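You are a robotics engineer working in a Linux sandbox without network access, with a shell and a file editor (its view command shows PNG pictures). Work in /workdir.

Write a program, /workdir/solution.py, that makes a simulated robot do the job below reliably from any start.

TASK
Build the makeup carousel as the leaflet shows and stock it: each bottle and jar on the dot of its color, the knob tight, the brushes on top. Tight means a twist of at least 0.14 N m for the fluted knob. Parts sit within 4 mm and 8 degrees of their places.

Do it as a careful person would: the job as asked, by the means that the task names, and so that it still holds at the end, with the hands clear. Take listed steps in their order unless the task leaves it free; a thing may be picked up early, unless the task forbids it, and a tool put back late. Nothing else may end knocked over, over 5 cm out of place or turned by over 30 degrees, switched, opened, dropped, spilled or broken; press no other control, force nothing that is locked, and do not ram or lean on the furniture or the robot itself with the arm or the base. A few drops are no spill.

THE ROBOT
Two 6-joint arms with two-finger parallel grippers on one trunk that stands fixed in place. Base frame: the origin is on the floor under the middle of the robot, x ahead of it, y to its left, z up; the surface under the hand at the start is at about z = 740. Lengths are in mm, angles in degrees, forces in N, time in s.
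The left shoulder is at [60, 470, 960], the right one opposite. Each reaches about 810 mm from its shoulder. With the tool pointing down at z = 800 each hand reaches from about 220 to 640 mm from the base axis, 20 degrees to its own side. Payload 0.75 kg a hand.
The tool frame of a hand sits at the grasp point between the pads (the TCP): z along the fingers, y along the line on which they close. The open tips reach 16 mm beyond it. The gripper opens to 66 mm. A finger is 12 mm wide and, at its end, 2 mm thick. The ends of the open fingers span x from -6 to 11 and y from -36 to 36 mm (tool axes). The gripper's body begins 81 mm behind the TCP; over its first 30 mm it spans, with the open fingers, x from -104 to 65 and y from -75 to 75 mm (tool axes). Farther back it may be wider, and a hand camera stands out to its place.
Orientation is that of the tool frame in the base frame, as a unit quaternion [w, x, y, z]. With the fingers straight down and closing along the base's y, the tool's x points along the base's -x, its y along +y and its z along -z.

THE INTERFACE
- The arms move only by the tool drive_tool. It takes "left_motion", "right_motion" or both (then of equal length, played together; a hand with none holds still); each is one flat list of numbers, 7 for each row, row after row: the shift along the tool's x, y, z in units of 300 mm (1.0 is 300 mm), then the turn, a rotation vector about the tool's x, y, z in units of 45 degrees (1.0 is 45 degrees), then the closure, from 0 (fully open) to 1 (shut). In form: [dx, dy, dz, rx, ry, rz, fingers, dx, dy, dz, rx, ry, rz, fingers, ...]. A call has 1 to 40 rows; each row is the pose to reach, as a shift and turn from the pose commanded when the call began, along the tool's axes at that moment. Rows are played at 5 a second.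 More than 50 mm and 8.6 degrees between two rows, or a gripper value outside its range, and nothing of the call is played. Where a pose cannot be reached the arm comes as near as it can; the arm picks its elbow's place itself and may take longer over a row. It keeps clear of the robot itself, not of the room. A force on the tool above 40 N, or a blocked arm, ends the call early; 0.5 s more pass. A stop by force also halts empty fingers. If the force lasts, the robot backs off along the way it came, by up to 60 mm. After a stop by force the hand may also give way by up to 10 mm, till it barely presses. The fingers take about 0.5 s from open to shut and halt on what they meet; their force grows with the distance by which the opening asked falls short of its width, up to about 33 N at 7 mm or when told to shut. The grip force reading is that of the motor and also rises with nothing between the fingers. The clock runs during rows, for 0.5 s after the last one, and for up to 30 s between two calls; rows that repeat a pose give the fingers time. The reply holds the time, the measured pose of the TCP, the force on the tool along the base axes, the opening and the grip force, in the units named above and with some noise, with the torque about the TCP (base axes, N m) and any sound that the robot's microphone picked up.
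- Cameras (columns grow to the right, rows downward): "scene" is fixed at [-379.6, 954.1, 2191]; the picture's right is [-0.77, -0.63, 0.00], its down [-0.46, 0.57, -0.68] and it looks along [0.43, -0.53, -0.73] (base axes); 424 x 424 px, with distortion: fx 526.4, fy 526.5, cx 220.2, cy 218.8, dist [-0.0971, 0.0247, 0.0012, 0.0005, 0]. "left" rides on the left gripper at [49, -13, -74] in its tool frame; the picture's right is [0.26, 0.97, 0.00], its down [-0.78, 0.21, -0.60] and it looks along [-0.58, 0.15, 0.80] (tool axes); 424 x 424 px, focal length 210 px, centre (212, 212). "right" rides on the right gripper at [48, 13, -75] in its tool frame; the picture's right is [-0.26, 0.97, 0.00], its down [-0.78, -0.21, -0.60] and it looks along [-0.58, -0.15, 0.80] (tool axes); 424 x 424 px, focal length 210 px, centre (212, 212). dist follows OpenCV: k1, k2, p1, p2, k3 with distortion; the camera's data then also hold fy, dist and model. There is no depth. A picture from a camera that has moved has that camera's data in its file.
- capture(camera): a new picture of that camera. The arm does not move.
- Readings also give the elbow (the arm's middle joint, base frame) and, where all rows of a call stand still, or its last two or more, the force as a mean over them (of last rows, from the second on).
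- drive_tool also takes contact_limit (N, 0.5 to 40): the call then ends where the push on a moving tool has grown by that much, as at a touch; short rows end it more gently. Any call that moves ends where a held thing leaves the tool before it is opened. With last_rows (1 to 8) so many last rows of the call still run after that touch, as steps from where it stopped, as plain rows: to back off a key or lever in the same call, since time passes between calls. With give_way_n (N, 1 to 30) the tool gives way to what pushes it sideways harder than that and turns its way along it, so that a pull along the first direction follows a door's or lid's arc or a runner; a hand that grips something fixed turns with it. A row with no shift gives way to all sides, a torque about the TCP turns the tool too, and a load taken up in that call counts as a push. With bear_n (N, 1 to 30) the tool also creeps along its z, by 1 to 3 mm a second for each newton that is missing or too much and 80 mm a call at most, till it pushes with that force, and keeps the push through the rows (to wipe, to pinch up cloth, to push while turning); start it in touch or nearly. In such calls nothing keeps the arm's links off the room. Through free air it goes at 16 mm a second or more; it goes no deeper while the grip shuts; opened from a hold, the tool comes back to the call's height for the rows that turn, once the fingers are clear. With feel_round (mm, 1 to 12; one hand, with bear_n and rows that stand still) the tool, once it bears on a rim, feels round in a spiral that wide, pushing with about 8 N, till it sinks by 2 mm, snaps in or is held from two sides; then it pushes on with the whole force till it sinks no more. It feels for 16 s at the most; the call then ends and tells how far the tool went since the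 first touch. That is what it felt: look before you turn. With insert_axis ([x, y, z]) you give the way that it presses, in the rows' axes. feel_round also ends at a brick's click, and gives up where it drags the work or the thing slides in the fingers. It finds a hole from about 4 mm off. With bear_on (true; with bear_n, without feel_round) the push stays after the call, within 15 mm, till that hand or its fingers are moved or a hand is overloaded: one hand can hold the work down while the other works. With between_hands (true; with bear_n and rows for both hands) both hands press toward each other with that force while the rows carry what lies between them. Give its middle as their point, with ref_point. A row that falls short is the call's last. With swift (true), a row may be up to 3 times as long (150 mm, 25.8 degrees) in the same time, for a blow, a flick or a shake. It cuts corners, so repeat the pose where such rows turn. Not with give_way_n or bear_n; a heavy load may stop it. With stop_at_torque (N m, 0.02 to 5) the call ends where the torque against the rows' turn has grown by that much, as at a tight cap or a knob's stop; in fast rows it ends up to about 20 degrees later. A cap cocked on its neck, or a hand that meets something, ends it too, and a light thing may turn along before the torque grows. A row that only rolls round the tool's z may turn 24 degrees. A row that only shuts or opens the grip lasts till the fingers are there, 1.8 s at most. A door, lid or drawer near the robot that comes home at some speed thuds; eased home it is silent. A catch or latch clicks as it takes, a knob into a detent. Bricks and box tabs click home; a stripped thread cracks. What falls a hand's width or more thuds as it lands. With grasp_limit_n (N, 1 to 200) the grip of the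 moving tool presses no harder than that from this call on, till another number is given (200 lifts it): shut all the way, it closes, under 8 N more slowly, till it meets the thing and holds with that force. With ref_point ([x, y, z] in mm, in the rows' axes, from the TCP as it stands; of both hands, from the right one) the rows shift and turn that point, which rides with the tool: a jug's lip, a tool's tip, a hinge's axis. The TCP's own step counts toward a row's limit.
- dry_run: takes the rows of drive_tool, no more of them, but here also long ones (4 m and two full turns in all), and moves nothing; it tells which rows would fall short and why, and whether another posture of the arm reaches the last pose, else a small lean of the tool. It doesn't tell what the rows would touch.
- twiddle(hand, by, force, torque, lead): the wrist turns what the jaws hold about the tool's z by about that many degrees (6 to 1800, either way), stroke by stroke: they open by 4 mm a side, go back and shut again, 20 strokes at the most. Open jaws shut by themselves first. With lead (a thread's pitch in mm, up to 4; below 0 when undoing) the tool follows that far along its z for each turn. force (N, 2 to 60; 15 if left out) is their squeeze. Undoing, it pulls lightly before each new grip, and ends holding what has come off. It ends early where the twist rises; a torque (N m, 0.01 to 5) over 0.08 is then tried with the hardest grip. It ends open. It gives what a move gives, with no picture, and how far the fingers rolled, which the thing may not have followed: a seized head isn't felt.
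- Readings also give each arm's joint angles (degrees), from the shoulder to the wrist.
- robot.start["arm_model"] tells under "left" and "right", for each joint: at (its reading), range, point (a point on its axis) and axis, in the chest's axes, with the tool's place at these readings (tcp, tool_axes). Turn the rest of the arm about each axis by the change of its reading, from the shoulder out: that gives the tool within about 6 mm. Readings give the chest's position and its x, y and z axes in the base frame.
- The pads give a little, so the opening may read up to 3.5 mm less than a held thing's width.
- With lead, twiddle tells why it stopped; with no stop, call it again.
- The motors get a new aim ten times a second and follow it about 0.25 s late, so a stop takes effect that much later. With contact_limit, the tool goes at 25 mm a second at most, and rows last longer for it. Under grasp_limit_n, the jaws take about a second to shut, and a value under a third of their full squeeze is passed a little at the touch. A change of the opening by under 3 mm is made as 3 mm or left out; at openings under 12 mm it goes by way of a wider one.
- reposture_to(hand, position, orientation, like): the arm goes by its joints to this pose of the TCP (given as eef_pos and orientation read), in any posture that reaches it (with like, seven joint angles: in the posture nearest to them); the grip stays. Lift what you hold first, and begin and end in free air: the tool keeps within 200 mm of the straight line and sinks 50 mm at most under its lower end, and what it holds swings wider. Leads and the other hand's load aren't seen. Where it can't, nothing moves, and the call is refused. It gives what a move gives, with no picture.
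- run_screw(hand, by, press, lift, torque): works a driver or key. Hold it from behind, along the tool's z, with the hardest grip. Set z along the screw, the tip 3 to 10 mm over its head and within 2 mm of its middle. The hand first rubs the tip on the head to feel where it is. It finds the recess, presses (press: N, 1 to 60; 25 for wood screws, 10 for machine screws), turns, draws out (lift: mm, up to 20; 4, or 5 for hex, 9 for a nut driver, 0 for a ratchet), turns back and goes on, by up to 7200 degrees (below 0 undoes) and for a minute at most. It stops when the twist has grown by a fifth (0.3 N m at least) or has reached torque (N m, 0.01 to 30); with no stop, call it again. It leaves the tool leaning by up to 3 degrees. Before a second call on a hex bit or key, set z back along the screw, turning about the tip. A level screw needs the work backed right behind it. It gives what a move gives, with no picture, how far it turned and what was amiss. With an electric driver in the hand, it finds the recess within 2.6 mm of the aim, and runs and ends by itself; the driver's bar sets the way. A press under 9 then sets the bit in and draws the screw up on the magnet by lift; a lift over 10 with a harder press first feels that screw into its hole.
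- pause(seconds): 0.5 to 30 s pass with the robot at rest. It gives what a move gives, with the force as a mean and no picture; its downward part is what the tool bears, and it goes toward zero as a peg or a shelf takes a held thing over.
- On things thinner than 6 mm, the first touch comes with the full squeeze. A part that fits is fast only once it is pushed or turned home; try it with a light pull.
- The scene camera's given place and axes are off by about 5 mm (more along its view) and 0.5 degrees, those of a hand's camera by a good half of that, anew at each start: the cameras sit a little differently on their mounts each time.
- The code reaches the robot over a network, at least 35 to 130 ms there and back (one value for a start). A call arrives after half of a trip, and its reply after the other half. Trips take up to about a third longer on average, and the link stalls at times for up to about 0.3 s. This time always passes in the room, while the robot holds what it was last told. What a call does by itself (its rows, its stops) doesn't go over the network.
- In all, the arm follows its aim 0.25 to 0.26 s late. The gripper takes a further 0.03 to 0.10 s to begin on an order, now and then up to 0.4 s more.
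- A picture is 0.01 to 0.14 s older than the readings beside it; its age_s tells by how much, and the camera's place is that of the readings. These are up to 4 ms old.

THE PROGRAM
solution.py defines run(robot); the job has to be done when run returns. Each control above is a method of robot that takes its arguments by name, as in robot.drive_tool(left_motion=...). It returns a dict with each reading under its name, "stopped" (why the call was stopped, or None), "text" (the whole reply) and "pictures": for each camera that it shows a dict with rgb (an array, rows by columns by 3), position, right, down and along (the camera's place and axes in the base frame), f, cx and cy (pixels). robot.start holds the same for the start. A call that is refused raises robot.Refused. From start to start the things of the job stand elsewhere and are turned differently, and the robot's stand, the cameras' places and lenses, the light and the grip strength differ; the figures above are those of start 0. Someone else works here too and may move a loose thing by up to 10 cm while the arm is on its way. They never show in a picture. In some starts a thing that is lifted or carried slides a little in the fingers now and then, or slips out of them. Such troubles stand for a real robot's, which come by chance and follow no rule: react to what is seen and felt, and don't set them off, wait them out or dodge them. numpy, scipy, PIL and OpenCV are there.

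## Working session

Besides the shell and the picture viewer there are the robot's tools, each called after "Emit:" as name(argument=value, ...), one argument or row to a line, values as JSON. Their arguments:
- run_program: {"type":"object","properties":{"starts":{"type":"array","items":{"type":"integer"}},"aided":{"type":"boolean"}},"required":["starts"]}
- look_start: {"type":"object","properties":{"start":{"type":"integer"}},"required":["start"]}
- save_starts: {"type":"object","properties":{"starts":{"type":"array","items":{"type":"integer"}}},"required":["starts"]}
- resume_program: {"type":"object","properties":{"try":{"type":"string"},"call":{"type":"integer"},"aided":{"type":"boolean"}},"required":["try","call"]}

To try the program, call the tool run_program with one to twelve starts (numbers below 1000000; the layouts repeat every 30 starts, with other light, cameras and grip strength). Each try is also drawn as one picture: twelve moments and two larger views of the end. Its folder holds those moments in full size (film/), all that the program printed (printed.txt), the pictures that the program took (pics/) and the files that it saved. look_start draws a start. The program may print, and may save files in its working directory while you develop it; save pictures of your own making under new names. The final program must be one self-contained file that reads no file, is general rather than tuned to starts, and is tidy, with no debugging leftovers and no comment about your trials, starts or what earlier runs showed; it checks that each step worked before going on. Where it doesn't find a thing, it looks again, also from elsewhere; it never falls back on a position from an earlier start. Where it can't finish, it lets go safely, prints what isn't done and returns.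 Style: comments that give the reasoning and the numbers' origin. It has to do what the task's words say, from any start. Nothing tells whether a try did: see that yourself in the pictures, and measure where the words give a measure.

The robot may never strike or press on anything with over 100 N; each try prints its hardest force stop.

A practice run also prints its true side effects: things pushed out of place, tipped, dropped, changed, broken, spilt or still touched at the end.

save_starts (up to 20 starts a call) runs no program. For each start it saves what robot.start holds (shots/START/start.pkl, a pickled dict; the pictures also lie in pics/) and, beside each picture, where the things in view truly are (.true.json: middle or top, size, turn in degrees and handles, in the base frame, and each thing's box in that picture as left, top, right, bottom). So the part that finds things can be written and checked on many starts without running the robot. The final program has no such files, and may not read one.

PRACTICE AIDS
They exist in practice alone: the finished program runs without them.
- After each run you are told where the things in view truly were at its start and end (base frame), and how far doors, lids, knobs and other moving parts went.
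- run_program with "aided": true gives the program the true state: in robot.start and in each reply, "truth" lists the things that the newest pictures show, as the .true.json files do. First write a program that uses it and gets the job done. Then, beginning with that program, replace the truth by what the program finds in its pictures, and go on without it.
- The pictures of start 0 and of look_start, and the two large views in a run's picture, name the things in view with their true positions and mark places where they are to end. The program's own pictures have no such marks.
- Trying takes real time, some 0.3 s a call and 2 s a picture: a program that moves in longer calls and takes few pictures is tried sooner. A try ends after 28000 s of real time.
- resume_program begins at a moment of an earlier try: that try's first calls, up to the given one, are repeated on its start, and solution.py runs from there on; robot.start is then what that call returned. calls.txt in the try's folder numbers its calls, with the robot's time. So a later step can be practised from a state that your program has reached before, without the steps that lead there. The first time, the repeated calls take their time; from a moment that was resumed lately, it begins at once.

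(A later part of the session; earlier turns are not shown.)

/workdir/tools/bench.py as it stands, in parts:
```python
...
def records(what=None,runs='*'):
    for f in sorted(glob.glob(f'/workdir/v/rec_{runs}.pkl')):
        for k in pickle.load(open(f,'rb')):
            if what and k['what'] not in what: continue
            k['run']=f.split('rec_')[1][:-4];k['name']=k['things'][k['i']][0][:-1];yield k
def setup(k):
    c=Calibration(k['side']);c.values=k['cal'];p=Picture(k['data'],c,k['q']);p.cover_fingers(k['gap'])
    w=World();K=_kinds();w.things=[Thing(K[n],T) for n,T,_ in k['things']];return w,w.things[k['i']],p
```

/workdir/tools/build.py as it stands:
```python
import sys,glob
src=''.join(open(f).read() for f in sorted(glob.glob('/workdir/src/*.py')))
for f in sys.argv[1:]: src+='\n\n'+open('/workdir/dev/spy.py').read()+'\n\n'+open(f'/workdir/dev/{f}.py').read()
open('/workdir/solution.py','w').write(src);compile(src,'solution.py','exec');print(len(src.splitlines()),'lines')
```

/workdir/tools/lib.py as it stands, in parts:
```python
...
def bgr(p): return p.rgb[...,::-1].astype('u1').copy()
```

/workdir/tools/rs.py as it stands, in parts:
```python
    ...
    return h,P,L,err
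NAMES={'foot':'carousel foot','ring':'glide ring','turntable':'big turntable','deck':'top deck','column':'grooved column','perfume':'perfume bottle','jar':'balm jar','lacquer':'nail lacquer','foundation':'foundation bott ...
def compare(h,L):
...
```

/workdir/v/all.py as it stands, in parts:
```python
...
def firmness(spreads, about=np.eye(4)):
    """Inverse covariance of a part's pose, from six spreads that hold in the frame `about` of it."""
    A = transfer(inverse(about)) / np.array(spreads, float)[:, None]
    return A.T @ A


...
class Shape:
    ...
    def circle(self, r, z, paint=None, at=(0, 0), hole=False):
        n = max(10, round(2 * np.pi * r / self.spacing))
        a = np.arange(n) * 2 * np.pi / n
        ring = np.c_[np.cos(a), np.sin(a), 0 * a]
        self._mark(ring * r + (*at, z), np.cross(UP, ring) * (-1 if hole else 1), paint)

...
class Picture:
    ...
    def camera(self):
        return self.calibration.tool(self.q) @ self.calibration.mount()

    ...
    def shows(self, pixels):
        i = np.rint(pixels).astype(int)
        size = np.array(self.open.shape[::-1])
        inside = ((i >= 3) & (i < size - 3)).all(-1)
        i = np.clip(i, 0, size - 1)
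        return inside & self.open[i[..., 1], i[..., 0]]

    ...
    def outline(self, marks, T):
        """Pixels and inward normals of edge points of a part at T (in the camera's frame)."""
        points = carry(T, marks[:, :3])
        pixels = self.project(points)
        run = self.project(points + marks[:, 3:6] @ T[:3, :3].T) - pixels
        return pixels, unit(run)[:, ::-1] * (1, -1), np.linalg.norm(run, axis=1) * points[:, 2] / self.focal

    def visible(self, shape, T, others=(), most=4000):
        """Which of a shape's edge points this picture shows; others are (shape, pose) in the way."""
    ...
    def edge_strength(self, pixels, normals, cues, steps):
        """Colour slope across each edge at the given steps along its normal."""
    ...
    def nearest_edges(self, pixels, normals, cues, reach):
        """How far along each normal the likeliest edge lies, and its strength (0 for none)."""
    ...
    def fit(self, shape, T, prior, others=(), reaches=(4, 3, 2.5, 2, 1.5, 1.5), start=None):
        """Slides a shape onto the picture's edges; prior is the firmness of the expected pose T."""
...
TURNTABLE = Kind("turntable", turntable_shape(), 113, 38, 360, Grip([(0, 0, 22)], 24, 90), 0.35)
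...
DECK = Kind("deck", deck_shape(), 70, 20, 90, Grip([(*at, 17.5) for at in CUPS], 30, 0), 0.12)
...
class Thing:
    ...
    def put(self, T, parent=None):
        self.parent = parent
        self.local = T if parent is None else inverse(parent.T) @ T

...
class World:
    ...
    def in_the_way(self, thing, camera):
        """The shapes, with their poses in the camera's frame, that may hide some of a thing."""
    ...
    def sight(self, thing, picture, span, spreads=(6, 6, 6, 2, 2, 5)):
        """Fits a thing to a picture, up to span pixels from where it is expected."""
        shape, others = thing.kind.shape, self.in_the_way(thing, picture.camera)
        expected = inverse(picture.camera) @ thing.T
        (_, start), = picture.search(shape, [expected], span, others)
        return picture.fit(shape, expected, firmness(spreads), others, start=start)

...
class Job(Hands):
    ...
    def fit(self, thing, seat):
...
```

```bash
cd /workdir; cat src/l_job.py dev/full.py dev/spy.py
```

```text
# -------------------------------------------------------------------------------- the job

COMFORT = 4.0   # plans that cost more are at the edge of the reach: the thing is moved nearer first
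THREAD = 6.3    # how far above the deck the knob rests on the stud before it is turned
STROKE = 150    # how far the wrist rolls each way to turn the knob
TIGHT = 0.21    # N m: the 0.14 that is asked for, and twice the error of the wrist's measure


class Job(Hands):
    """The steps of the leaflet."""

    def __init__(self, robot):
        super().__init__(robot)
        self.keep_clear = []

    def persist(self, step, thing, *details):
        """Does a step; after a trouble, puts things in order, looks again and tries anew."""
        for attempt in range(5):
            try:
                return step(thing, *details)
            except Trouble as trouble:
                print("%s; trying again" % trouble)
                self.recover(thing)
        raise Trouble("the %s would not go into its place" % thing.name)

    def recover(self, thing):
        for arm in self.arms:
            if arm.grips:
                arm.line(raised(arm.T, 5), 6, free=False)
                self.set_down(arm, self.planner.parking(arm.held, self.keep_clear, arm, arm)[0])
            elif arm.held:
                arm.held.put(upright(*arm.held.spot, TABLE_Z))
                arm.held = None
                self.log("DROPPED", thing.name, arm.T[:3, 3])
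                self.seen(arm)
            if arm.closure == 1:
                arm.open_to(max(arm.gap, thing.kind.grip.width) + 12)
        self.find_again(thing.parent if thing.parent and thing.kind is DIVIDER else thing)

    def stow(self, thing, seat=None, tilts=TILTS):
        """Puts a thing elsewhere on the table; with a seat, where an arm can take it on to that."""
        mover = self.nearer_arm(thing.spot)
        for taker in self.arms[::-1] if seat else [mover]:
            for parking in self.planner.parking(thing, self.keep_clear, mover, taker):
                plan, here = self.planner.plan(thing, parking), thing.T
                thing.put(parking.T)
                onward = plan and (not seat or self.planner.plan(thing, seat, tilts=tilts))
                thing.put(here)
                if onward:
                    self.log("stow", thing.name, plan.arm.side, round(plan.cost, 1), parking.T[:2, 3])
                    self.pick(thing, plan)
                    return self.set_down(plan.arm, parking)
        raise Trouble("there is no place to put the " + thing.name)

    def prepare(self, thing, seat, tilts=TILTS):
        """A plan that takes a thing to a seat, after moving it nearer if need be."""
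        plan = self.planner.plan(thing, seat, tilts=tilts)
        if thing.parent is None and (plan is None or plan.cost > COMFORT):
            self.stow(thing, seat, tilts)
            plan = self.planner.plan(thing, seat, tilts=tilts)
        if plan is None:
            raise Trouble("neither arm can bring the %s to its place" % thing.name)
        self.log("plan", thing.name, plan.arm.side, round(plan.cost, 1), round(180 - lean_of(plan.grasp)))
        return plan

    def place_foot(self, foot):
        """Clears a site that both arms reach well, and slides the foot there."""
        spot, self.keep_clear, blockers = self.planner.site()
        for thing in blockers:
            self.persist(self.stow, thing)
        if norm(spot - foot.spot) > 1:
            # It weighs more than an outstretched arm can lift.
            seat = Seat(None, upright(*spot, TABLE_Z))
            plan = self.planner.plan(foot, seat, lift=30)
            if plan is None:
                raise Trouble("neither arm can move the foot")
            arm = plan.arm
            self.pick(foot, plan)
            seat = self.planner.best_turn(arm, seat, lift=30)
            arm.line(self.at(arm, seat, 1), 7, free=False)
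            self.log("slid", offset(seat.T, foot.T), arm.reply[arm.side + "_force"])
            self.release(arm, seat)
            self.spot(foot, arm.look(), 6)
        self.keep_clear = [(foot.spot, TURNTABLE.radius + 25)]

    def fit(self, thing, seat):
        plan = self.prepare(thing, seat)
        arm, guide = plan.arm, seat.guide
        if guide.kind is FOOT:   # the load will hide it
            if not self.spot(guide, self.view(arm, guide.T[:3, 3], 260), 8):
                self.find_again(guide)
        self.pick(thing, plan)
        seat = self.bring(arm, seat)
        self.enter(arm, seat)
        # What sticks in the last part of the way drops home as the fingers open.
        if self.lower(arm, seat) > 12:
            raise Trouble("the %s sticks" % thing.name)
        self.release(arm, seat)
        self.check_seated(arm, thing, seat)

    def check_seated(self, arm, thing, seat):
        picture = arm.look()
        self.spot(seat.guide, picture)
        fit = self.world.sight(thing, picture, 2, (0.7, 0.7, 4, 0.7, 0.7, 2))
        self.log("after", offset(seat.T, picture.camera @ fit.T), round(fit.match, 2), round(fit.visible, 2))

    def fit_all(self, things, seats):
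        """Fills seats with things that are all alike."""
        things, seats = list(things), list(seats)
        while things:
            plans = [[self.planner.plan(thing, seat) for seat in seats] for thing in things]
            costs = np.array([[plan.cost if plan else 100 for plan in row] for row in plans])
            # Of the best pairing, the hardest pair goes first, while there is the most room.
            i, j = max(zip(*linear_sum_assignment(costs)), key=lambda pair: costs[pair] % 100)
            thing = things.pop(i)
            self.persist(self.fit, thing, seats.pop(j))
            self.mark(thing.name)

    def pockets(self, pictures):
        """The pocket for each kind of bottle and jar, by the colour of its dot."""
        tints, seats = self.world.dot_colours(pictures), {}
        turntable = self.world.one(TURNTABLE)
        self.log("dots", np.array([t if t is not None else np.zeros(3) for t in tints]).ravel())

        def mismatch(kind, i):
            return 0 if tints[i] is None else norm((tints[i] - PAINTS[kind.shape.solids[0][0]]) * (1, 1, 0.5)) ** 2

        for kinds in (JARS, LACQUERS, [PERFUME], FOUNDATIONS):
            fitting = [i for i, (_, name) in enumerate(POCKETS) if kinds[0].name.endswith(name)]
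            order = min(itertools.permutations(fitting), key=lambda order: sum(map(mismatch, kinds, order)))
            for kind, i in zip(kinds, order):
                seats[kind] = Seat(turntable, upright(*POCKETS[i][0], FLOOR), kind.period, POCKET_TOP - FLOOR, turntable)
            self.log("order", order)
        return seats

    @contextlib.contextmanager
    def braced(self, arm):
        """An arm pinches a divider meanwhile, so that the carousel cannot turn."""
        _, divider, grasp = self.planner.brace(arm)
        self.travel(arm, divider.T @ grasp @ pose((0, 0, -70)))
        arm.open_to(OPEN)
        self.spot(self.world.one(TURNTABLE), arm.look())
        arm.open_to(BRACE_GAP)
        arm.line(divider.T @ grasp @ pose((0, 0, -25)), 10)
        arm.line(divider.T @ grasp, 6)
        arm.settle(divider.T @ grasp, PAD, (2, 2, 3, 3, 3, 3), 2)
        arm.shut()
        try:
            self.log("brace", arm.gap, 180 - lean_of(grasp))
            if not 1.2 < arm.gap < 6:
                raise Trouble("the fingers missed the divider")
            yield
        finally:
            arm.open_to(BRACE_GAP)
            arm.line(arm.T @ pose((0, 0, -70)), 10)

    def knob_height(self, knob, picture):
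        """Sees how far above the deck the knob is on its stud."""
        deck, fits = knob.parent, []
        self.spot(deck, picture)
        for height in (0, 3, THREAD):
            knob.local = upright(0, 0, DECK_FLOOR + height)
            fits.append(self.world.sight(knob, picture, 0, (0.5, 0.5, 2, 0.5, 0.5, 5)))
        fit = max(fits, key=evidence)
        knob.local = upright(0, 0, (picture.camera @ fit.T)[2, 3] - deck.T[2, 3])
        self.log("knob", round(knob.local[2, 3] - DECK_FLOOR, 1), round(fit.match, 2))
        if fit.match < 0.5:
            raise Trouble("the knob is not on its stud")
        return knob.local[2, 3] - DECK_FLOOR

    def stroke(self, arm):
        """Turns the knob as far as the wrist goes. Returns whether it has become tight."""
        # A grip of 12 N slips at about 0.25 N m, so a long step cannot strip the thread.
        arm.shut(12)
        while arm.aim[5] < STROKE - 1:
            twist = arm.roll(min(arm.aim[5] + 60, STROKE))
            self.log("twist", round(arm.aim[5]), round(twist, 2), arm.reply[arm.side + "_torque"][2])
            if twist > 0.1:   # running free, it takes less
                arm.shut()
                twists = [0]
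                # Once it bears on the deck, the twist grows by 0.01 N m a degree.
                while arm.aim[5] < STROKE + 10 and (len(twists) < 5 or max(twists[-3:]) > 0.09):
                    twists.append(arm.roll(arm.aim[5] + 4))
                    self.log("fine", round(arm.aim[5]), round(twists[-1], 2), arm.reply[arm.side + "_torque"][2])
                    if min(twists[-2:]) > TIGHT:
                        return True
                arm.shut(12)
        return False

    def tighten(self, knob):
        helper, arm = self.arms

        def on_knob(above):
            q = arm.reading_for(leaning(carry(knob.T, UP * (KNOB.grip.points[0][2] + PAD[2] + above)), 0, 0))
            return arm.calibration.tool(np.r_[q[:5], -STROKE])

        self.park(arm)
        with self.braced(helper):
            self.travel(arm, on_knob(45))
            arm.open_to(KNOB.grip.width + 18)
            try:
                self.knob_height(knob, arm.look())
                arm.line(on_knob(0), 8)
                for _ in range(14):   # twice as many strokes as the thread is long
                    arm.settle(on_knob(0), PAD * (0, 0, 1), (1.7, 1.7, 3, 1.5, 1.5, 10), 3)
                    tight = self.stroke(arm)
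                    arm.roll(arm.q[5])
                    arm.open_to(KNOB.grip.width + 14)
                    arm.roll(-STROKE)
                    if self.knob_height(knob, arm.look()) < 2.5 and tight:
                        return
                raise Trouble("the knob does not get tight")
            finally:
                arm.open_to(KNOB.grip.width + 14)
                arm.line(raised(arm.T, 45), 12)
                self.park(arm)

    def build(self):
        pictures = self.survey()
        self.mark("survey")
        one, every = self.world.one, self.world.all
        foot, turntable, column, deck = one(FOOT), one(TURNTABLE), one(COLUMN), one(DECK)
        pockets = self.pockets(pictures)
        self.persist(self.place_foot, foot)
        self.mark("foot")
        self.fit_all(every(RING), [Seat(foot, upright(0, 0, 14), 0, 37, foot)])
        # Turned so that the left hand can later hold a divider with an easy wrist.
        yaw = heading(SHOULDER["left"][:2] - foot.spot) - 52 - yaw_of(foot.T)
        self.fit_all([turntable], [Seat(foot, upright(0, 0, 26, yaw), 90, 25, foot)])
        for kind, seat in pockets.items():
            self.fit_all(every(kind), [seat])
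        self.fit_all([column], [Seat(turntable, upright(0, 0, FLOOR), 90, 32, turntable)])
        self.fit_all(every(DIVIDER), [Seat(turntable, upright(0, 0, 0, yaw) @ upright(60.5, 0, FLOOR), 360, 100, turntable)
                                      for yaw in range(0, 360, 90)])
        self.fit_all([deck], [Seat(column, upright(0, 0, 102), 90, 5, turntable)])
        self.fit_all(every(KNOB), [Seat(deck, upright(0, 0, DECK_FLOOR + THREAD), 0, 7.2, deck)])
        self.tighten(one(KNOB))
        self.mark("tight")
        self.fit_all(every(BRUSH), [Seat(deck, upright(*at, DECK_FLOOR), 0, 13, deck) for at in CUPS])
        for arm in self.arms:
            self.park(arm)
def run(robot):
    import builtins,traceback
    robot=Spy(robot);states={};t0=time.time();count=collections.Counter();out=open('log.txt','w');said=[]
    def log(*a): builtins.print(robot.n,*a,file=out,flush=True)
    def say(*a): log('SAY',*a);said.append(' '.join(map(str,(robot.n,*a))))
    globals()['print']=say
    Hands.log=lambda s,*a:log(*a)
    def mark(s,k): count[k]+=1;k+=str(count[k]);states[k]=(robot.n,save_state(s,robot));log('MARK',k,round(time.time()-t0))
    Hands.mark=mark
    def text(r): return [l for l in r['text'].split('\n') if not l.startswith(('left','right','time','chest'))]
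    def seen(s,arm): log(text(arm.reply));robot.capture(camera='scene');s.mark('drop')
    Hands.seen=seen
    h=Job(robot)
    try: h.build()
    except Exception as e: log(traceback.format_exc());said.append('END %r %s'%(e,[f.name for f in traceback.extract_tb(e.__traceback__)][2:]))
    mark(h,'end');robot.dump(states=states);builtins.print(*[s[:200] for s in said[-6:]],sep='\n')
import pickle, time, io, os, sys
np.set_printoptions(linewidth=200,suppress=True,precision=2)
class Spy:
    def __init__(s,robot):
        s._r=robot;s.start=robot.start;s.Refused=robot.Refused;s.log=[('start',{},robot.start)];s.base=0
    def __getattr__(s,name):
        f=getattr(s._r,name)
        def call(**kw):
            r=f(**kw);s.log.append((name,kw,r));return r
        return call
    @property
    def n(s): return s.base+len(s.log)-1
    def dump(s,**extra): pickle.dump(dict(log=s.log,base=s.base,**extra),open('log.pkl','wb'))
def _kinds():
    return {('%s%d'%(k.name,k is EMPTY_RACK)):k for k in KIT+[DIVIDER,EMPTY_RACK]}
def save_state(obj,robot):
    class P(pickle.Pickler):
        def persistent_id(s,o):
            if o is robot: return 'robot'
            if isinstance(o,Kind): return '%s%d'%(o.name,o is EMPTY_RACK)
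            if isinstance(o,type) and globals().get(o.__name__) is o and o.__module__==Kind.__module__: return 'class '+o.__name__
    f=io.BytesIO();P(f).dump(obj);return f.getvalue()
def load_state(b,robot):
    class U(pickle.Unpickler):
        def persistent_load(s,k): return robot if k=='robot' else globals()[k[6:]] if k.startswith('class ') else _kinds()[k]
    return U(io.BytesIO(b)).load()
def resume(robot,run,key):
    n,b=pickle.load(open(f'/workdir/runs/{run}/log.pkl','rb'))['states'][key];robot.base=n
    return load_state(b,robot)
```

```bash
cd /workdir; sed -i "s#'/workdir/#'#" tools/p.py; cd tools; python3 p.py && python3 build.py full; cat bench.py rec.py t8.py lib.py; ls ../runs | tail -30; df -h /workdir | tail -1; free -m
```

```text
2114 lines
from lib import *
from lib import _kinds
def records(what=None,runs='*'):
    for f in sorted(glob.glob(f'/workdir/v/rec_{runs}.pkl')):
        for k in pickle.load(open(f,'rb')):
            if what and k['what'] not in what: continue
            k['run']=f.split('rec_')[1][:-4];k['name']=k['things'][k['i']][0][:-1];yield k
def setup(k):
    c=Calibration(k['side']);c.values=k['cal'];p=Picture(k['data'],c,k['q']);p.cover_fingers(k['gap'])
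    w=World();K=_kinds();w.things=[Thing(K[n],T) for n,T,_ in k['things']];return w,w.things[k['i']],p
"""replays a logged run with its own solution.py and records the inputs of spot / see_held / knob_height / check_seated"""
import sys,pickle,os,builtins,numpy as np
run=sys.argv[1];d=f'/workdir/runs/{run}'
src=open(d+'/solution.py').read();G={'__name__':'sol'};exec(compile(src,'sol','exec'),G)
L=pickle.load(open(d+'/log.pkl','rb'))['log']
class R:
    Refused=KeyError;start=L[0][2];i=0
    def __getattr__(s,name):
        def call(**kw):
            R.i+=1
            if R.i>=len(L) or L[R.i][0]!=name: raise SystemError((R.i,name))
            return L[R.i][2]
        return call
H=G['Hands'];J=G['Job'];robot=R();out=[];G['print']=lambda *a:None
H.log=H.mark=lambda *a:None
H.seen=lambda s,arm:robot.capture(camera='scene')
def snap(s,what,thing,picture,**k):
    ts=s.world.things;side=picture.calibration.side;arm=[a for a in s.arms if a.side==side][0]
    k.update(what=what,call=R.i,i=ts.index(thing),side=side,q=picture.q,gap=arm.gap,cal=picture.calibration.values.copy(),pic=next(j for j in range(R.i,0,-1) if L[j][0]=='capture' and L[j][2]['pictures'].get(side) is picture.data),
      things=[(t.name+str(int(t.kind is G['EMPTY_RACK'])),t.T.copy(),t.parent is arm) for t in ts],data={k:picture.data[k] for k in('rgb','f','cx','cy')})
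    out.append(k)
for cls,name,f in ((H,'spot',lambda s,t,p,span=3:snap(s,'spot',t,p,span=span)),(H,'see_held',lambda s,a,p:snap(s,'held',a.held,p)),(J,'knob_height',lambda s,t,p:snap(s,'knob',t,p))):
    def wrap(old,f):
        def new(s,*a): f(s,*a);return old(s,*a)
        return new
    setattr(cls,name,wrap(getattr(cls,name),f))
try: J(robot).build()
except Exception as e: print(run,repr(e)[:80])
for k in out:
    for j in range(k['pic'],0,-1):
        if L[j][2].get('truth'): k['truth']=L[j][2]['truth'];break
print(run,R.i,len(L),len(out));pickle.dump(out,open(f'/workdir/v/rec_{run}.pkl','wb'))
from bench import *
M=collections.defaultdict(list);W=collections.defaultdict(list);rs=np.random.RandomState(0)
for k in records(['spot']):
    w,t,p=setup(k);n=t.name.split()[-1]
    if n=='turntable' and k['call']%3: continue
    f=w.sight(t,p,k['span'],(6,6,.15,.1,.1,4));M[n].append((f.match,k['run'][9:],k['call']))
    if t.T[2,3]<745:
        a=rs.uniform(0,360);t.put(shifted(t.T,turn(2,a)[:,0]*rs.uniform(15,50)));g=w.sight(t,p,k['span'],(6,6,.15,.1,.1,4))
        if norm(offset(f.T,g.T)[:2])>5: W[n].append(g.match)
for n,v in M.items(): v.sort();print(n,len(v),'med %.2f'%v[len(v)//2][0],[('%.2f'%a,b,c) for a,b,c in v[:4]],'wrong',np.round(sorted(W[n])[-3:],2))
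import sys,pickle,glob,time,json
sys.path.insert(0,'/workdir/tools')
from mont import mont
exec(compile(''.join(open(f).read() for f in sorted(glob.glob('/workdir/src/*.py'))),'/workdir/v/all.py','exec'))
open('/workdir/v/all.py','w').write(''.join(open(f).read() for f in sorted(glob.glob('/workdir/src/*.py'))))
np.set_printoptions(linewidth=200,suppress=True,precision=2)
def draw(p,items,size=620,box=None,gamma=.8):
    px=np.vstack([p.outline(m[s],T)[0] for sh,T in items for m,s in [p.visible(sh,T)]]+[np.zeros((0,2))])
    if box is None: c=(px.min(0)+px.max(0))/2;r=(px.max(0)-px.min(0)).max()/2+8
    else: c=np.array(box[:2],float);r=box[2]
    z=size/2/r;M=np.array([[z,0,size/2-z*c[0]],[0,z,size/2-z*c[1]]])
    im=cv2.warpAffine((255*(np.asarray(p.data['rgb'])[...,::-1]/255)**gamma).astype('u1'),M,(size,size),flags=cv2.INTER_CUBIC)
    for q in px: cv2.circle(im,tuple(np.rint((q*z+M[:,2])*16).astype(int)),14,(0,0,255),-1,cv2.LINE_AA,4)
    return im
def survey_pictures(L):
    cal={s:Calibration(s) for s in SHOULDER};P=[];S0=[]
    for side in cal:
        S=[s for s in L["shots"] if s[0]==side];d=dict(S[0][3]["pictures"][side]);d["rgb"]=np.mean([s[3]["pictures"][side]["rgb"] for s in S],0)
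        f=Picture(d,None,None).fit(fingers_shape(S[0][2]),inverse(camera_mount(side)),firmness(Calibration.SPREAD[12:]),reaches=(24,16,10,6,4,3,2,1.5,1.5))
        S0.append(Sighting(cal[side],S[0][1],None,f))
    adjust(S0,{})
    for side,q,gap,r in L["shots"]:
        p=Picture(r["pictures"][side],cal[side],q);p.cover_fingers(gap);P.append(p)
    return cal,P,S0
def load(run): return dict(pickle.load(open(f'/workdir/runs/{run}/log.pkl','rb')),n=int(run.split('start')[1]))
def truth(L):
    out={}
    for n,kw,r in L['log']:
        for t in r.get('truth') or []: out[(t['name'],*t['centre'])]=t
    return list(out.values())
exec(open('/workdir/dev/spy.py').read())
def state(run,key): return load_state(load(run)['states'][key][1],None)
def shots(run,h=None):
    """{call number: Picture} with the calibration of the run's last state"""
    L=load(run);h=h or load_state(list(L['states'].values())[-1][1],None);cal={a.side:a.calibration for a in h.arms};out={};last=L['log'][0][2]
    for i,(n,kw,r) in enumerate(L['log']):
        if n=='capture' and kw['camera']!='scene':
            s=kw['camera'];p=Picture(r['pictures'][s],cal[s],read_joints(s,last));p.gap=last[s+'_finger_gap'];p.cover_fingers(p.gap);out[i+L['base']]=p
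        elif 'time' in r and 'left_eef_pos' in r: last=r
    return out
def bgr(p): return np.asarray(p.data['rgb'])[...,::-1].astype('u1').copy()
029_start16
029_start17
029_start4
029_start6
029_start8
029_start9
030_start18
030_start19
030_start20
030_start21
030_start22
030_start23
030_start24
030_start25
030_start26
030_start27
030_start28
030_start29
031_start0
031_start1
031_start10
031_start11
031_start12
031_start2
031_start24
031_start26
031_start4
031_start6
031_start8
031_start9
/dev/vda        252G  4.6G   77G   6% /
               total        used        free      shared  buff/cache   available
Mem:            3984         373        3042          13         797        3611
Swap:              0           0           0
```

```bash
cd /workdir/tools; export OMP_NUM_THREADS=1; time python3 t8.py
```

```text
jar 40 med 0.87 [('0.08', '0', 194), ('0.73', '0', 52), ('0.73', '26', 261), ('0.75', '4', 207)] wrong [0.27 0.29 0.34]
column 18 med 0.86 [('0.68', '0', 376), ('0.69', '0', 74), ('0.73', '0', 72), ('0.75', '12', 437)] wrong [0.52 0.56 0.61]
knob 18 med 0.93 [('0.72', '2', 606), ('0.83', '4', 526), ('0.83', '0', 541), ('0.90', '4', 72)] wrong [0.31 0.39 0.4 ]
foot 103 med 0.77 [('0.00', '0', 170), ('0.00', '0', 176), ('0.00', '0', 187), ('0.00', '12', 206)] wrong [0.36 0.42 0.46]
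ring 34 med 0.91 [('0.01', '26', 145), ('0.68', '26', 98), ('0.69', '26', 92), ('0.80', '4', 129)] wrong [0.37 0.37 0.38]
turntable 104 med 0.73 [('0.20', '12', 270), ('0.42', '2', 564), ('0.42', '2', 273), ('0.43', '2', 513)] wrong [0.2  0.21 0.22]
lacquer 41 med 0.95 [('0.76', '8', 348), ('0.82', '2', 287), ('0.87', '26', 70), ('0.87', '2', 310)] wrong [0.36 0.38 0.46]
perfume 18 med 0.91 [('0.77', '12', 343), ('0.82', '26', 52), ('0.82', '4', 284), ('0.84', '8', 54)] wrong [0.35 0.39 0.43]
foundation 33 med 0.87 [('0.69', '12', 391), ('0.73', '4', 338), ('0.73', '4', 336), ('0.74', '2', 388)] wrong [0.36 0.41 0.44]
rack 50 med 0.89 [('0.64', '2', 490), ('0.64', '26', 436), ('0.67', '24', 555), ('0.68', '2', 488)] wrong [0.67 0.71 0.82]
deck 116 med 0.87 [('0.35', '26', 607), ('0.46', '2', 651), ('0.51', '2', 623), ('0.51', '2', 634)] wrong [0.36 0.4  0.44]
brush 24 med 0.90 [('0.78', '0', 760), ('0.80', '8', 850), ('0.82', '26', 786), ('0.85', '26', 788)] wrong [0.25 0.26 0.28]
real	0m16.522s
user	0m15.710s
sys	0m0.804s
```

```bash
cd /workdir/tools; export OMP_NUM_THREADS=1; cat mont.py; cat > t9.py <<'E'
from bench import *
want={('2',564),('2',273),('2',513),('2',651),('2',623),('26',607)};ims=[]
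for k in records(['spot']):
    if (k['run'][9:],k['call']) not in want: continue
    w,t,p=setup(k);f=w.sight(t,p,k['span'],(6,6,.15,.1,.1,4))
    others=w.in_the_way(t,p.camera)
    m,s=p.visible(t.kind.shape,f.T,others);px=p.outline(m[s],f.T)[0]
    im=cv2.resize(bgr(p),None,fx=1.5,fy=1.5,interpolation=cv2.INTER_CUBIC)
    for q in px: cv2.circle(im,tuple(np.rint((q+.5)*1.5*16-8).astype(int)),12,(0,0,255),-1,cv2.LINE_AA,4)
    cv2.putText(im,'%s %s %d %.2f'%(t.name,k['run'],k['call'],f.match),(5,20),0,.6,(0,255,255),2);ims.append(im)
    print(k['run'],k['call'],t.name,f.match,f.visible,[x for x in k['truth'] if x['name'] in('big turntable','top deck')])
cv2.imwrite('../v/a.png',np.vstack([np.hstack(ims[:3]),np.hstack(ims[3:6])]))
E
python3 t9.py | cut -c1-400
```

```text
import sys,cv2,numpy as np
def mont(files,out,cols=3,scale=1.0,labels=None):
    ims=[]
    for i,f in enumerate(files):
        im=cv2.imread(f) if isinstance(f,str) else f
        im=cv2.resize(im,None,fx=scale,fy=scale,interpolation=cv2.INTER_CUBIC)
        lab=labels[i] if labels else (f.split('/')[-1] if isinstance(f,str) else '')
        cv2.putText(im,str(lab),(4,14),0,0.5,(0,255,255),1)
        ims.append(im)
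    h=max(i.shape[0] for i in ims);w=max(i.shape[1] for i in ims)
    rows=(len(ims)+cols-1)//cols
    M=np.zeros((rows*h,cols*w,3),np.uint8)
    for i,im in enumerate(ims): M[i//cols*h:i//cols*h+im.shape[0],i%cols*w:i%cols*w+im.shape[1]]=im
    cv2.imwrite(out,M)
if __name__=='__main__':
    mont(sys.argv[4:],sys.argv[1],int(sys.argv[2]),float(sys.argv[3]))
031_start2 273 turntable 0.4236760124610592 0.22245322245322247 [{'name': 'big turntable', 'centre': [339.0, -29.0, 785.0], 'size': [226.0, 226.0, 38.0], 'yaw': -22.0, 'tilt': 0, 'foot_top_z': [766.0, 804.0]}, {'name': 'top deck', 'centre': [674.0, -161.0, 750.0], 'size': [140.0, 140.0, 20.0], 'yaw': 72.0, 'tilt': 0, 'foot_top_z': [740.0, 760.0]}]
031_start2 513 turntable 0.4335511982570806 0.3180873180873181 [{'name': 'big turntable', 'centre': [340.0, -28.0, 785.0], 'size': [226.0, 226.0, 38.0], 'yaw': -24.0, 'tilt': 0, 'foot_top_z': [766.0, 804.0]}, {'name': 'top deck', 'centre': [674.0, -161.0, 750.0], 'size': [140.0, 140.0, 20.0], 'yaw': 72.0, 'tilt': 0, 'foot_top_z': [740.0, 760.0]}]
031_start2 564 turntable 0.42168674698795183 0.17255717255717257 [{'name': 'big turntable', 'centre': [340.0, -29.0, 785.0], 'size': [226.0, 226.0, 38.0], 'yaw': -23.0, 'tilt': 0, 'foot_top_z': [766.0, 804.0]}, {'name': 'top deck', 'centre': [674.0, -161.0, 750.0], 'size': [140.0, 140.0, 20.0], 'yaw': 72.0, 'tilt': 0, 'foot_top_z': [740.0, 760.0]}]
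031_start2 623 deck 0.5102040816326531 0.4957841483979764 [{'name': 'big turntable', 'centre': [340.0, -28.0, 785.0], 'size': [226.0, 226.0, 38.0], 'yaw': -23.0, 'tilt': 0, 'foot_top_z': [766.0, 804.0]}, {'name': 'top deck', 'centre': [340.0, -27.0, 883.0], 'size': [140.0, 140.0, 20.0], 'yaw': 156.0, 'tilt': 0, 'foot_top_z': [873.0, 893.0]}]
031_start2 651 deck 0.4594594594594595 0.6239460370994941 [{'name': 'big turntable', 'centre': [340.0, -28.0, 785.0], 'size': [226.0, 226.0, 38.0], 'yaw': -23.0, 'tilt': 0, 'foot_top_z': [766.0, 804.0]}, {'name': 'top deck', 'centre': [340.0, -28.0, 883.0], 'size': [140.0, 140.0, 20.0], 'yaw': 156.0, 'tilt': 0, 'foot_top_z': [873.0, 893.0]}]
031_start26 607 deck 0.3506849315068493 0.6155143338954469 [{'name': 'big turntable', 'centre': [326.0, -57.0, 785.0], 'size': [226.0, 226.0, 38.0], 'yaw': -17.0, 'tilt': 0, 'foot_top_z': [766.0, 804.0]}, {'name': 'top deck', 'centre': [327.0, -54.0, 886.0], 'size': [140.0, 140.0, 20.0], 'yaw': -32.0, 'tilt': 6, 'foot_top_z': [869.0, 904.0]}]
```

View /workdir/v/a.png

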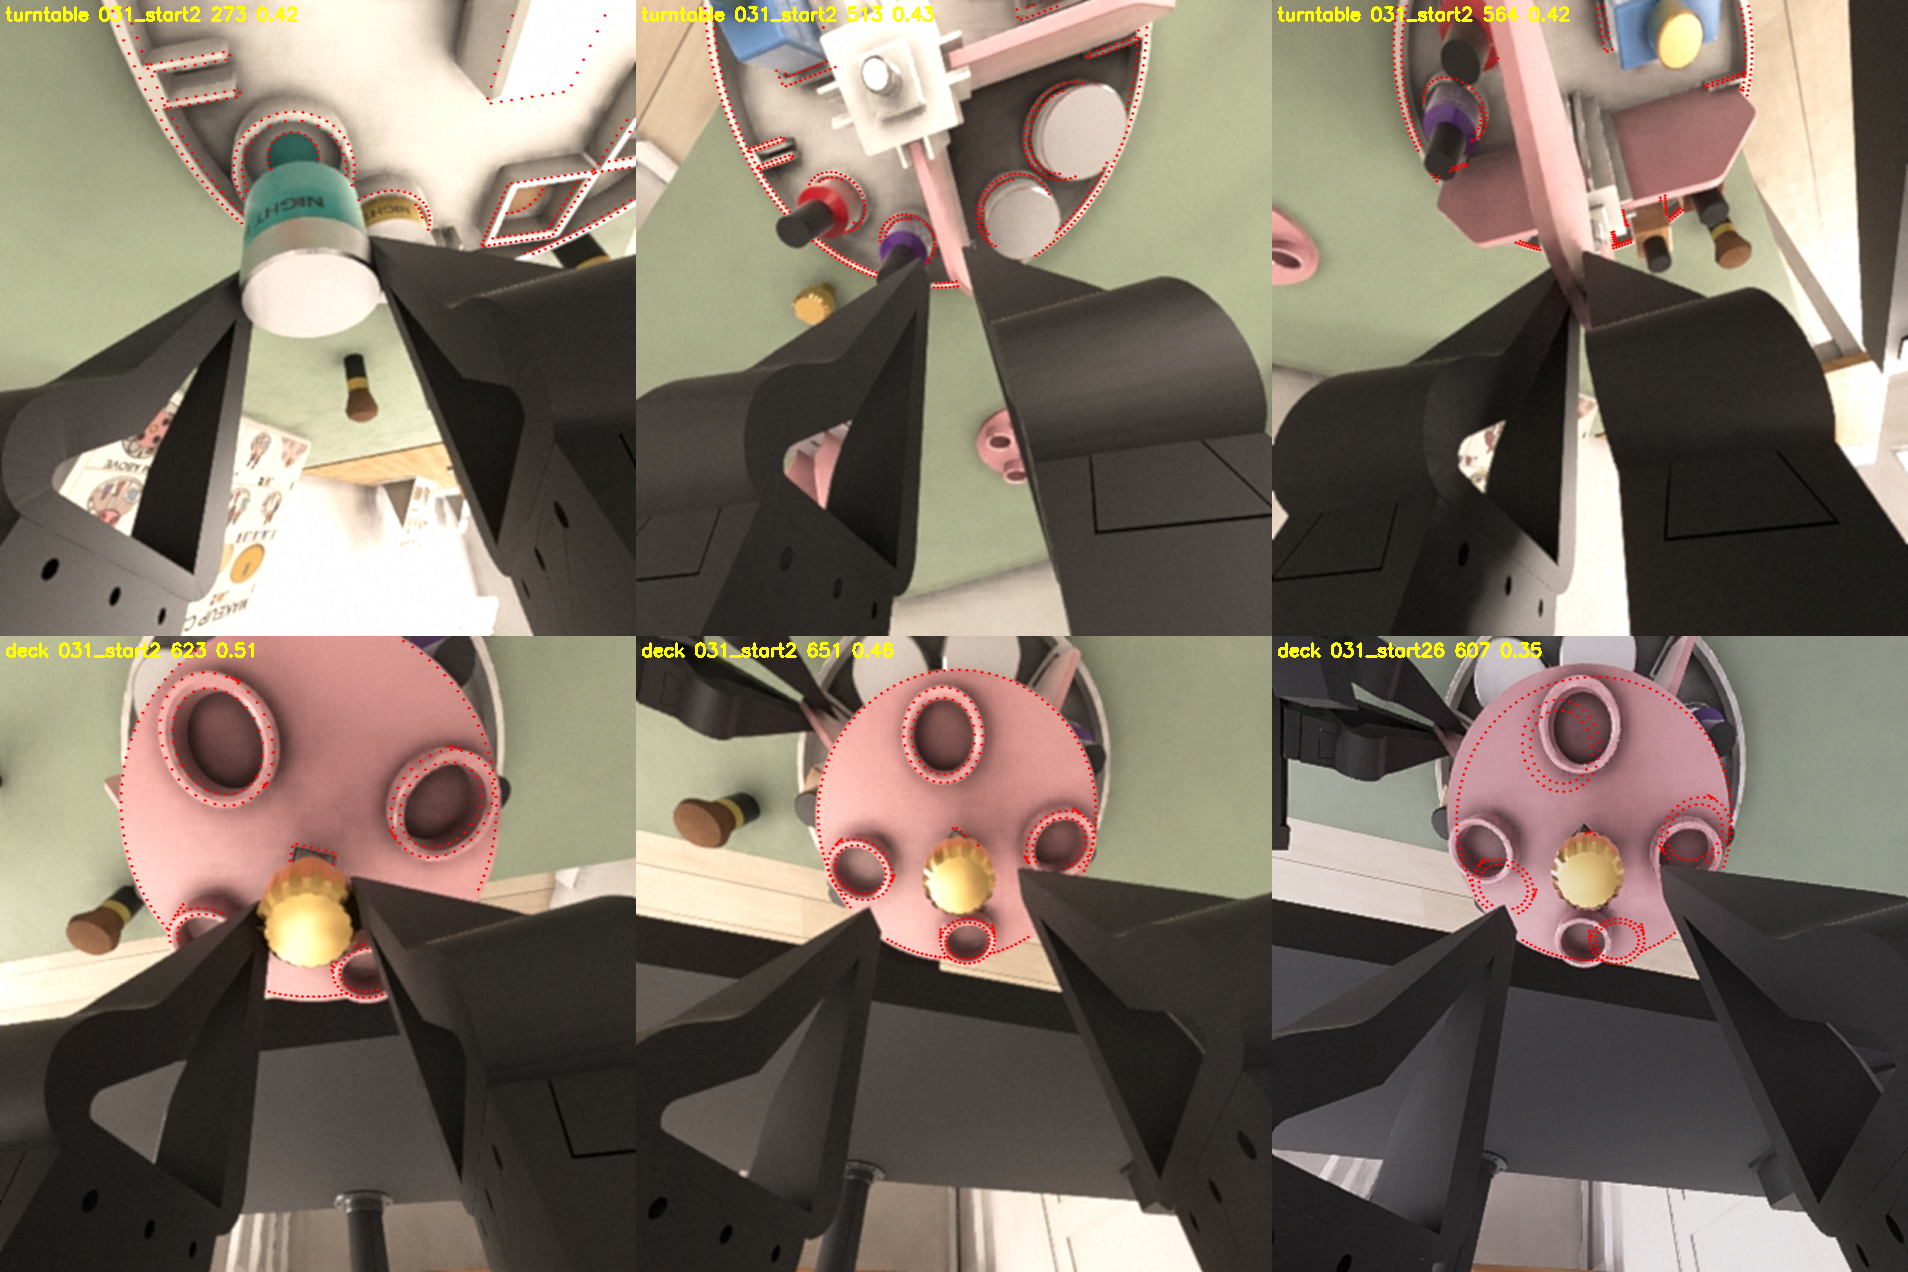

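```bash
cd /workdir/tools; export OMP_NUM_THREADS=1; cat > t9.py <<'E'
from bench import *
N=collections.defaultdict(list);rs=np.random.RandomState(0)
for k in records(['spot']):
    if k['call']%3 and k['name'] not in('deck',): continue
    w,t,p=setup(k)
    px=rs.uniform(10,410,(1500,2));px=px[p.shows(px)];a=rs.uniform(0,7,len(px));n=np.c_[np.cos(a),np.sin(a)]
    s=p.edge_strength(px,n,np.zeros((len(px),3)),np.array([-.5,0,.5]))[:,1]
    key=(k['run'][9:],k['side']);N[key].append((*np.percentile(s,[25,50]),np.nan,np.nan,np.nan))
    if t.kind in (DECK,TURNTABLE):
        f=w.sight(t,p,k['span'],(6,6,.15,.1,.1,4));m,sn=p.visible(t.kind.shape,f.T,w.in_the_way(t,p.camera));m=m[sn]
        if len(m)<20: continue
        q,n,_=p.outline(m,f.T);g,st=p.nearest_edges(q,n,m[:,6:],2.4)
        N[key].append((np.nan,np.nan,f.match,(st>0).mean(),np.median(st)))
for k,v in N.items(): print(k,np.nanmedian(v,0))
E
python3 t9.py 2>&1| cut -c1-400
```

```text
('0', 'right') [ 0.84  1.56  0.87  0.99 63.58]
('0', 'left') [ 0.49  0.92  0.7   0.98 29.11]
('12', 'right') [ 0.58  1.12  0.73  0.97 67.57]
('12', 'left') [ 0.45  0.86  0.7   0.95 49.15]
('2', 'right') [ 0.78  1.52  0.57  0.93 47.15]
('2', 'left') [ 1.16  2.11  0.56  0.9  40.58]
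('24', 'right') [ 0.43  0.82  0.86  0.99 62.25]
('24', 'left') [ 0.46  0.95  0.74  0.91 53.54]
('26', 'right') [ 0.58  1.14  0.84  0.98 65.33]
('26', 'left') [ 0.62  1.16  0.78  0.97 38.27]
('4', 'left') [ 0.48  1.04  0.95  0.98 69.44]
('4', 'right') [ 0.8   1.49  0.92  0.99 53.25]
('8', 'right') [ 0.65  1.27  0.87  0.99 62.71]
('8', 'left') [ 1.07  1.8   0.77  0.98 26.54]
```

```bash
cd /workdir/tools; export OMP_NUM_THREADS=1; cat > t9.py <<'E'
from bench import *
N=collections.defaultdict(list);rs=np.random.RandomState(0)
for k in records(['spot']):
    if k['name'] not in('deck','turntable') or k['name']=='turntable' and k['call']%2: continue
    w,t,p=setup(k)
    if t.T[2,3]<745: continue
    f=w.sight(t,p,k['span'],(6,6,.15,.1,.1,4));t.put(p.camera@f.T)
    g=p.fit(t.kind.shape,f.T,firmness((4,4,4,2,2,3)),w.in_the_way(t,p.camera),reaches=(4,3,3,2.5,2.5,2,1.5,1.5,1.5))
    T=p.camera@g.T;tr=[x for x in k['truth'] if x['name']=={'deck':'top deck','turntable':'big turntable'}[k['name']]]
    N[k['run'][9:],k['side'],k['name']].append((f.match,g.match,*(T[:3,3]-t.T[:3,3]),*np.degrees(T[:2,2]),k['data']['f']))
for k,v in N.items(): print(k,len(v),np.nanmedian(v,0),np.std(v,0)[2:7])
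E
python3 t9.py 2>&1| cut -c1-400
```

```text
('0', 'right', 'turntable') 17 [  0.77   0.8   -0.04   0.07  -0.26  -0.04   0.3  210.2 ] [0.15 0.25 0.52 0.51 0.58]
('0', 'right', 'deck') 15 [  0.94   0.94  -0.01  -0.    -0.2    0.02   0.32 210.2 ] [0.06 0.07 0.1  0.25 0.18]
('0', 'left', 'deck') 10 [  0.7    0.8    0.27  -0.41  -0.81  -0.1    0.49 210.2 ] [0.1  0.18 0.77 0.75 0.64]
('12', 'right', 'turntable') 14 [  0.73   0.8    0.2   -0.02  -0.39  -0.19   0.26 210.2 ] [0.47 0.32 1.48 0.94 1.62]
('12', 'left', 'turntable') 1 [  0.68   0.7   -0.08  -0.41  -0.25   0.13  -0.77 210.2 ] [0. 0. 0. 0. 0.]
('2', 'right', 'turntable') 15 [  0.62   0.79   0.02  -0.42   2.14   0.12  -0.23 210.2 ] [0.49 0.85 0.94 1.08 0.59]
('2', 'left', 'turntable') 1 [  0.64   0.73  -0.59   0.66   1.39  -0.1   -0.03 210.2 ] [0. 0. 0. 0. 0.]
('2', 'right', 'deck') 5 [  0.51   0.93  -0.16   0.02   2.79   0.32  -0.18 210.2 ] [0.25 0.47 0.31 0.09 0.1 ]
('24', 'right', 'turntable') 16 [  0.73   0.74  -0.07   0.02   0.01  -0.27   0.2  210.2 ] [0.25 0.55 0.29 0.6  0.77]
('24', 'left', 'turntable') 14 [  0.73   0.82   0.3   -0.94   0.06   0.44  -0.45 210.2 ] [0.92 1.02 0.45 0.61 0.78]
('26', 'right', 'turntable') 21 [  0.76   0.77   0.05   0.11  -0.54  -0.25   0.32 210.2 ] [0.28 0.28 0.5  0.57 0.52]
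('26', 'left', 'turntable') 6 [  0.71   0.72   0.03  -0.01  -0.17   0.02   0.04 210.2 ] [0.65 0.33 0.31 0.7  0.27]
('26', 'right', 'deck') 12 [  0.95   0.96   0.     0.    -0.21  -0.25   0.39 210.2 ] [0.06 0.12 0.54 0.34 0.9 ]
('26', 'left', 'deck') 12 [  0.8    0.83  -0.    -0.05   0.    -0.46  -0.13 210.2 ] [0.15 0.33 0.24 0.39 0.59]
('4', 'right', 'turntable') 17 [  0.73   0.75   0.22  -0.01  -0.89  -0.18   0.25 210.2 ] [0.46 0.46 0.39 0.74 0.46]
('4', 'left', 'turntable') 1 [  0.71   0.79   0.47   0.15  -0.98   0.35  -0.44 210.2 ] [0. 0. 0. 0. 0.]
('4', 'right', 'deck') 11 [  0.94   0.95   0.01  -0.02  -0.3   -0.17   0.45 210.2 ] [0.04 0.08 0.07 0.05 0.08]
('8', 'right', 'turntable') 19 [  0.71   0.76   0.04   0.02  -0.75  -0.28   0.28 210.2 ] [0.15 0.36 0.37 0.34 0.65]
('8', 'left', 'turntable') 4 [  0.75   0.77   0.1   -0.15  -0.14  -0.07  -0.18 210.2 ] [0.17 0.34 0.33 0.22 0.19]
('8', 'right', 'deck') 12 [  0.94   0.94   0.02  -0.    -0.24  -0.27   0.37 210.2 ] [0.07 0.08 0.15 0.18 0.11]
('8', 'left', 'deck') 13 [  0.78   0.8    0.02  -0.01  -0.1    0.     0.07 210.2 ] [0.11 0.15 0.28 0.39 0.52]
```

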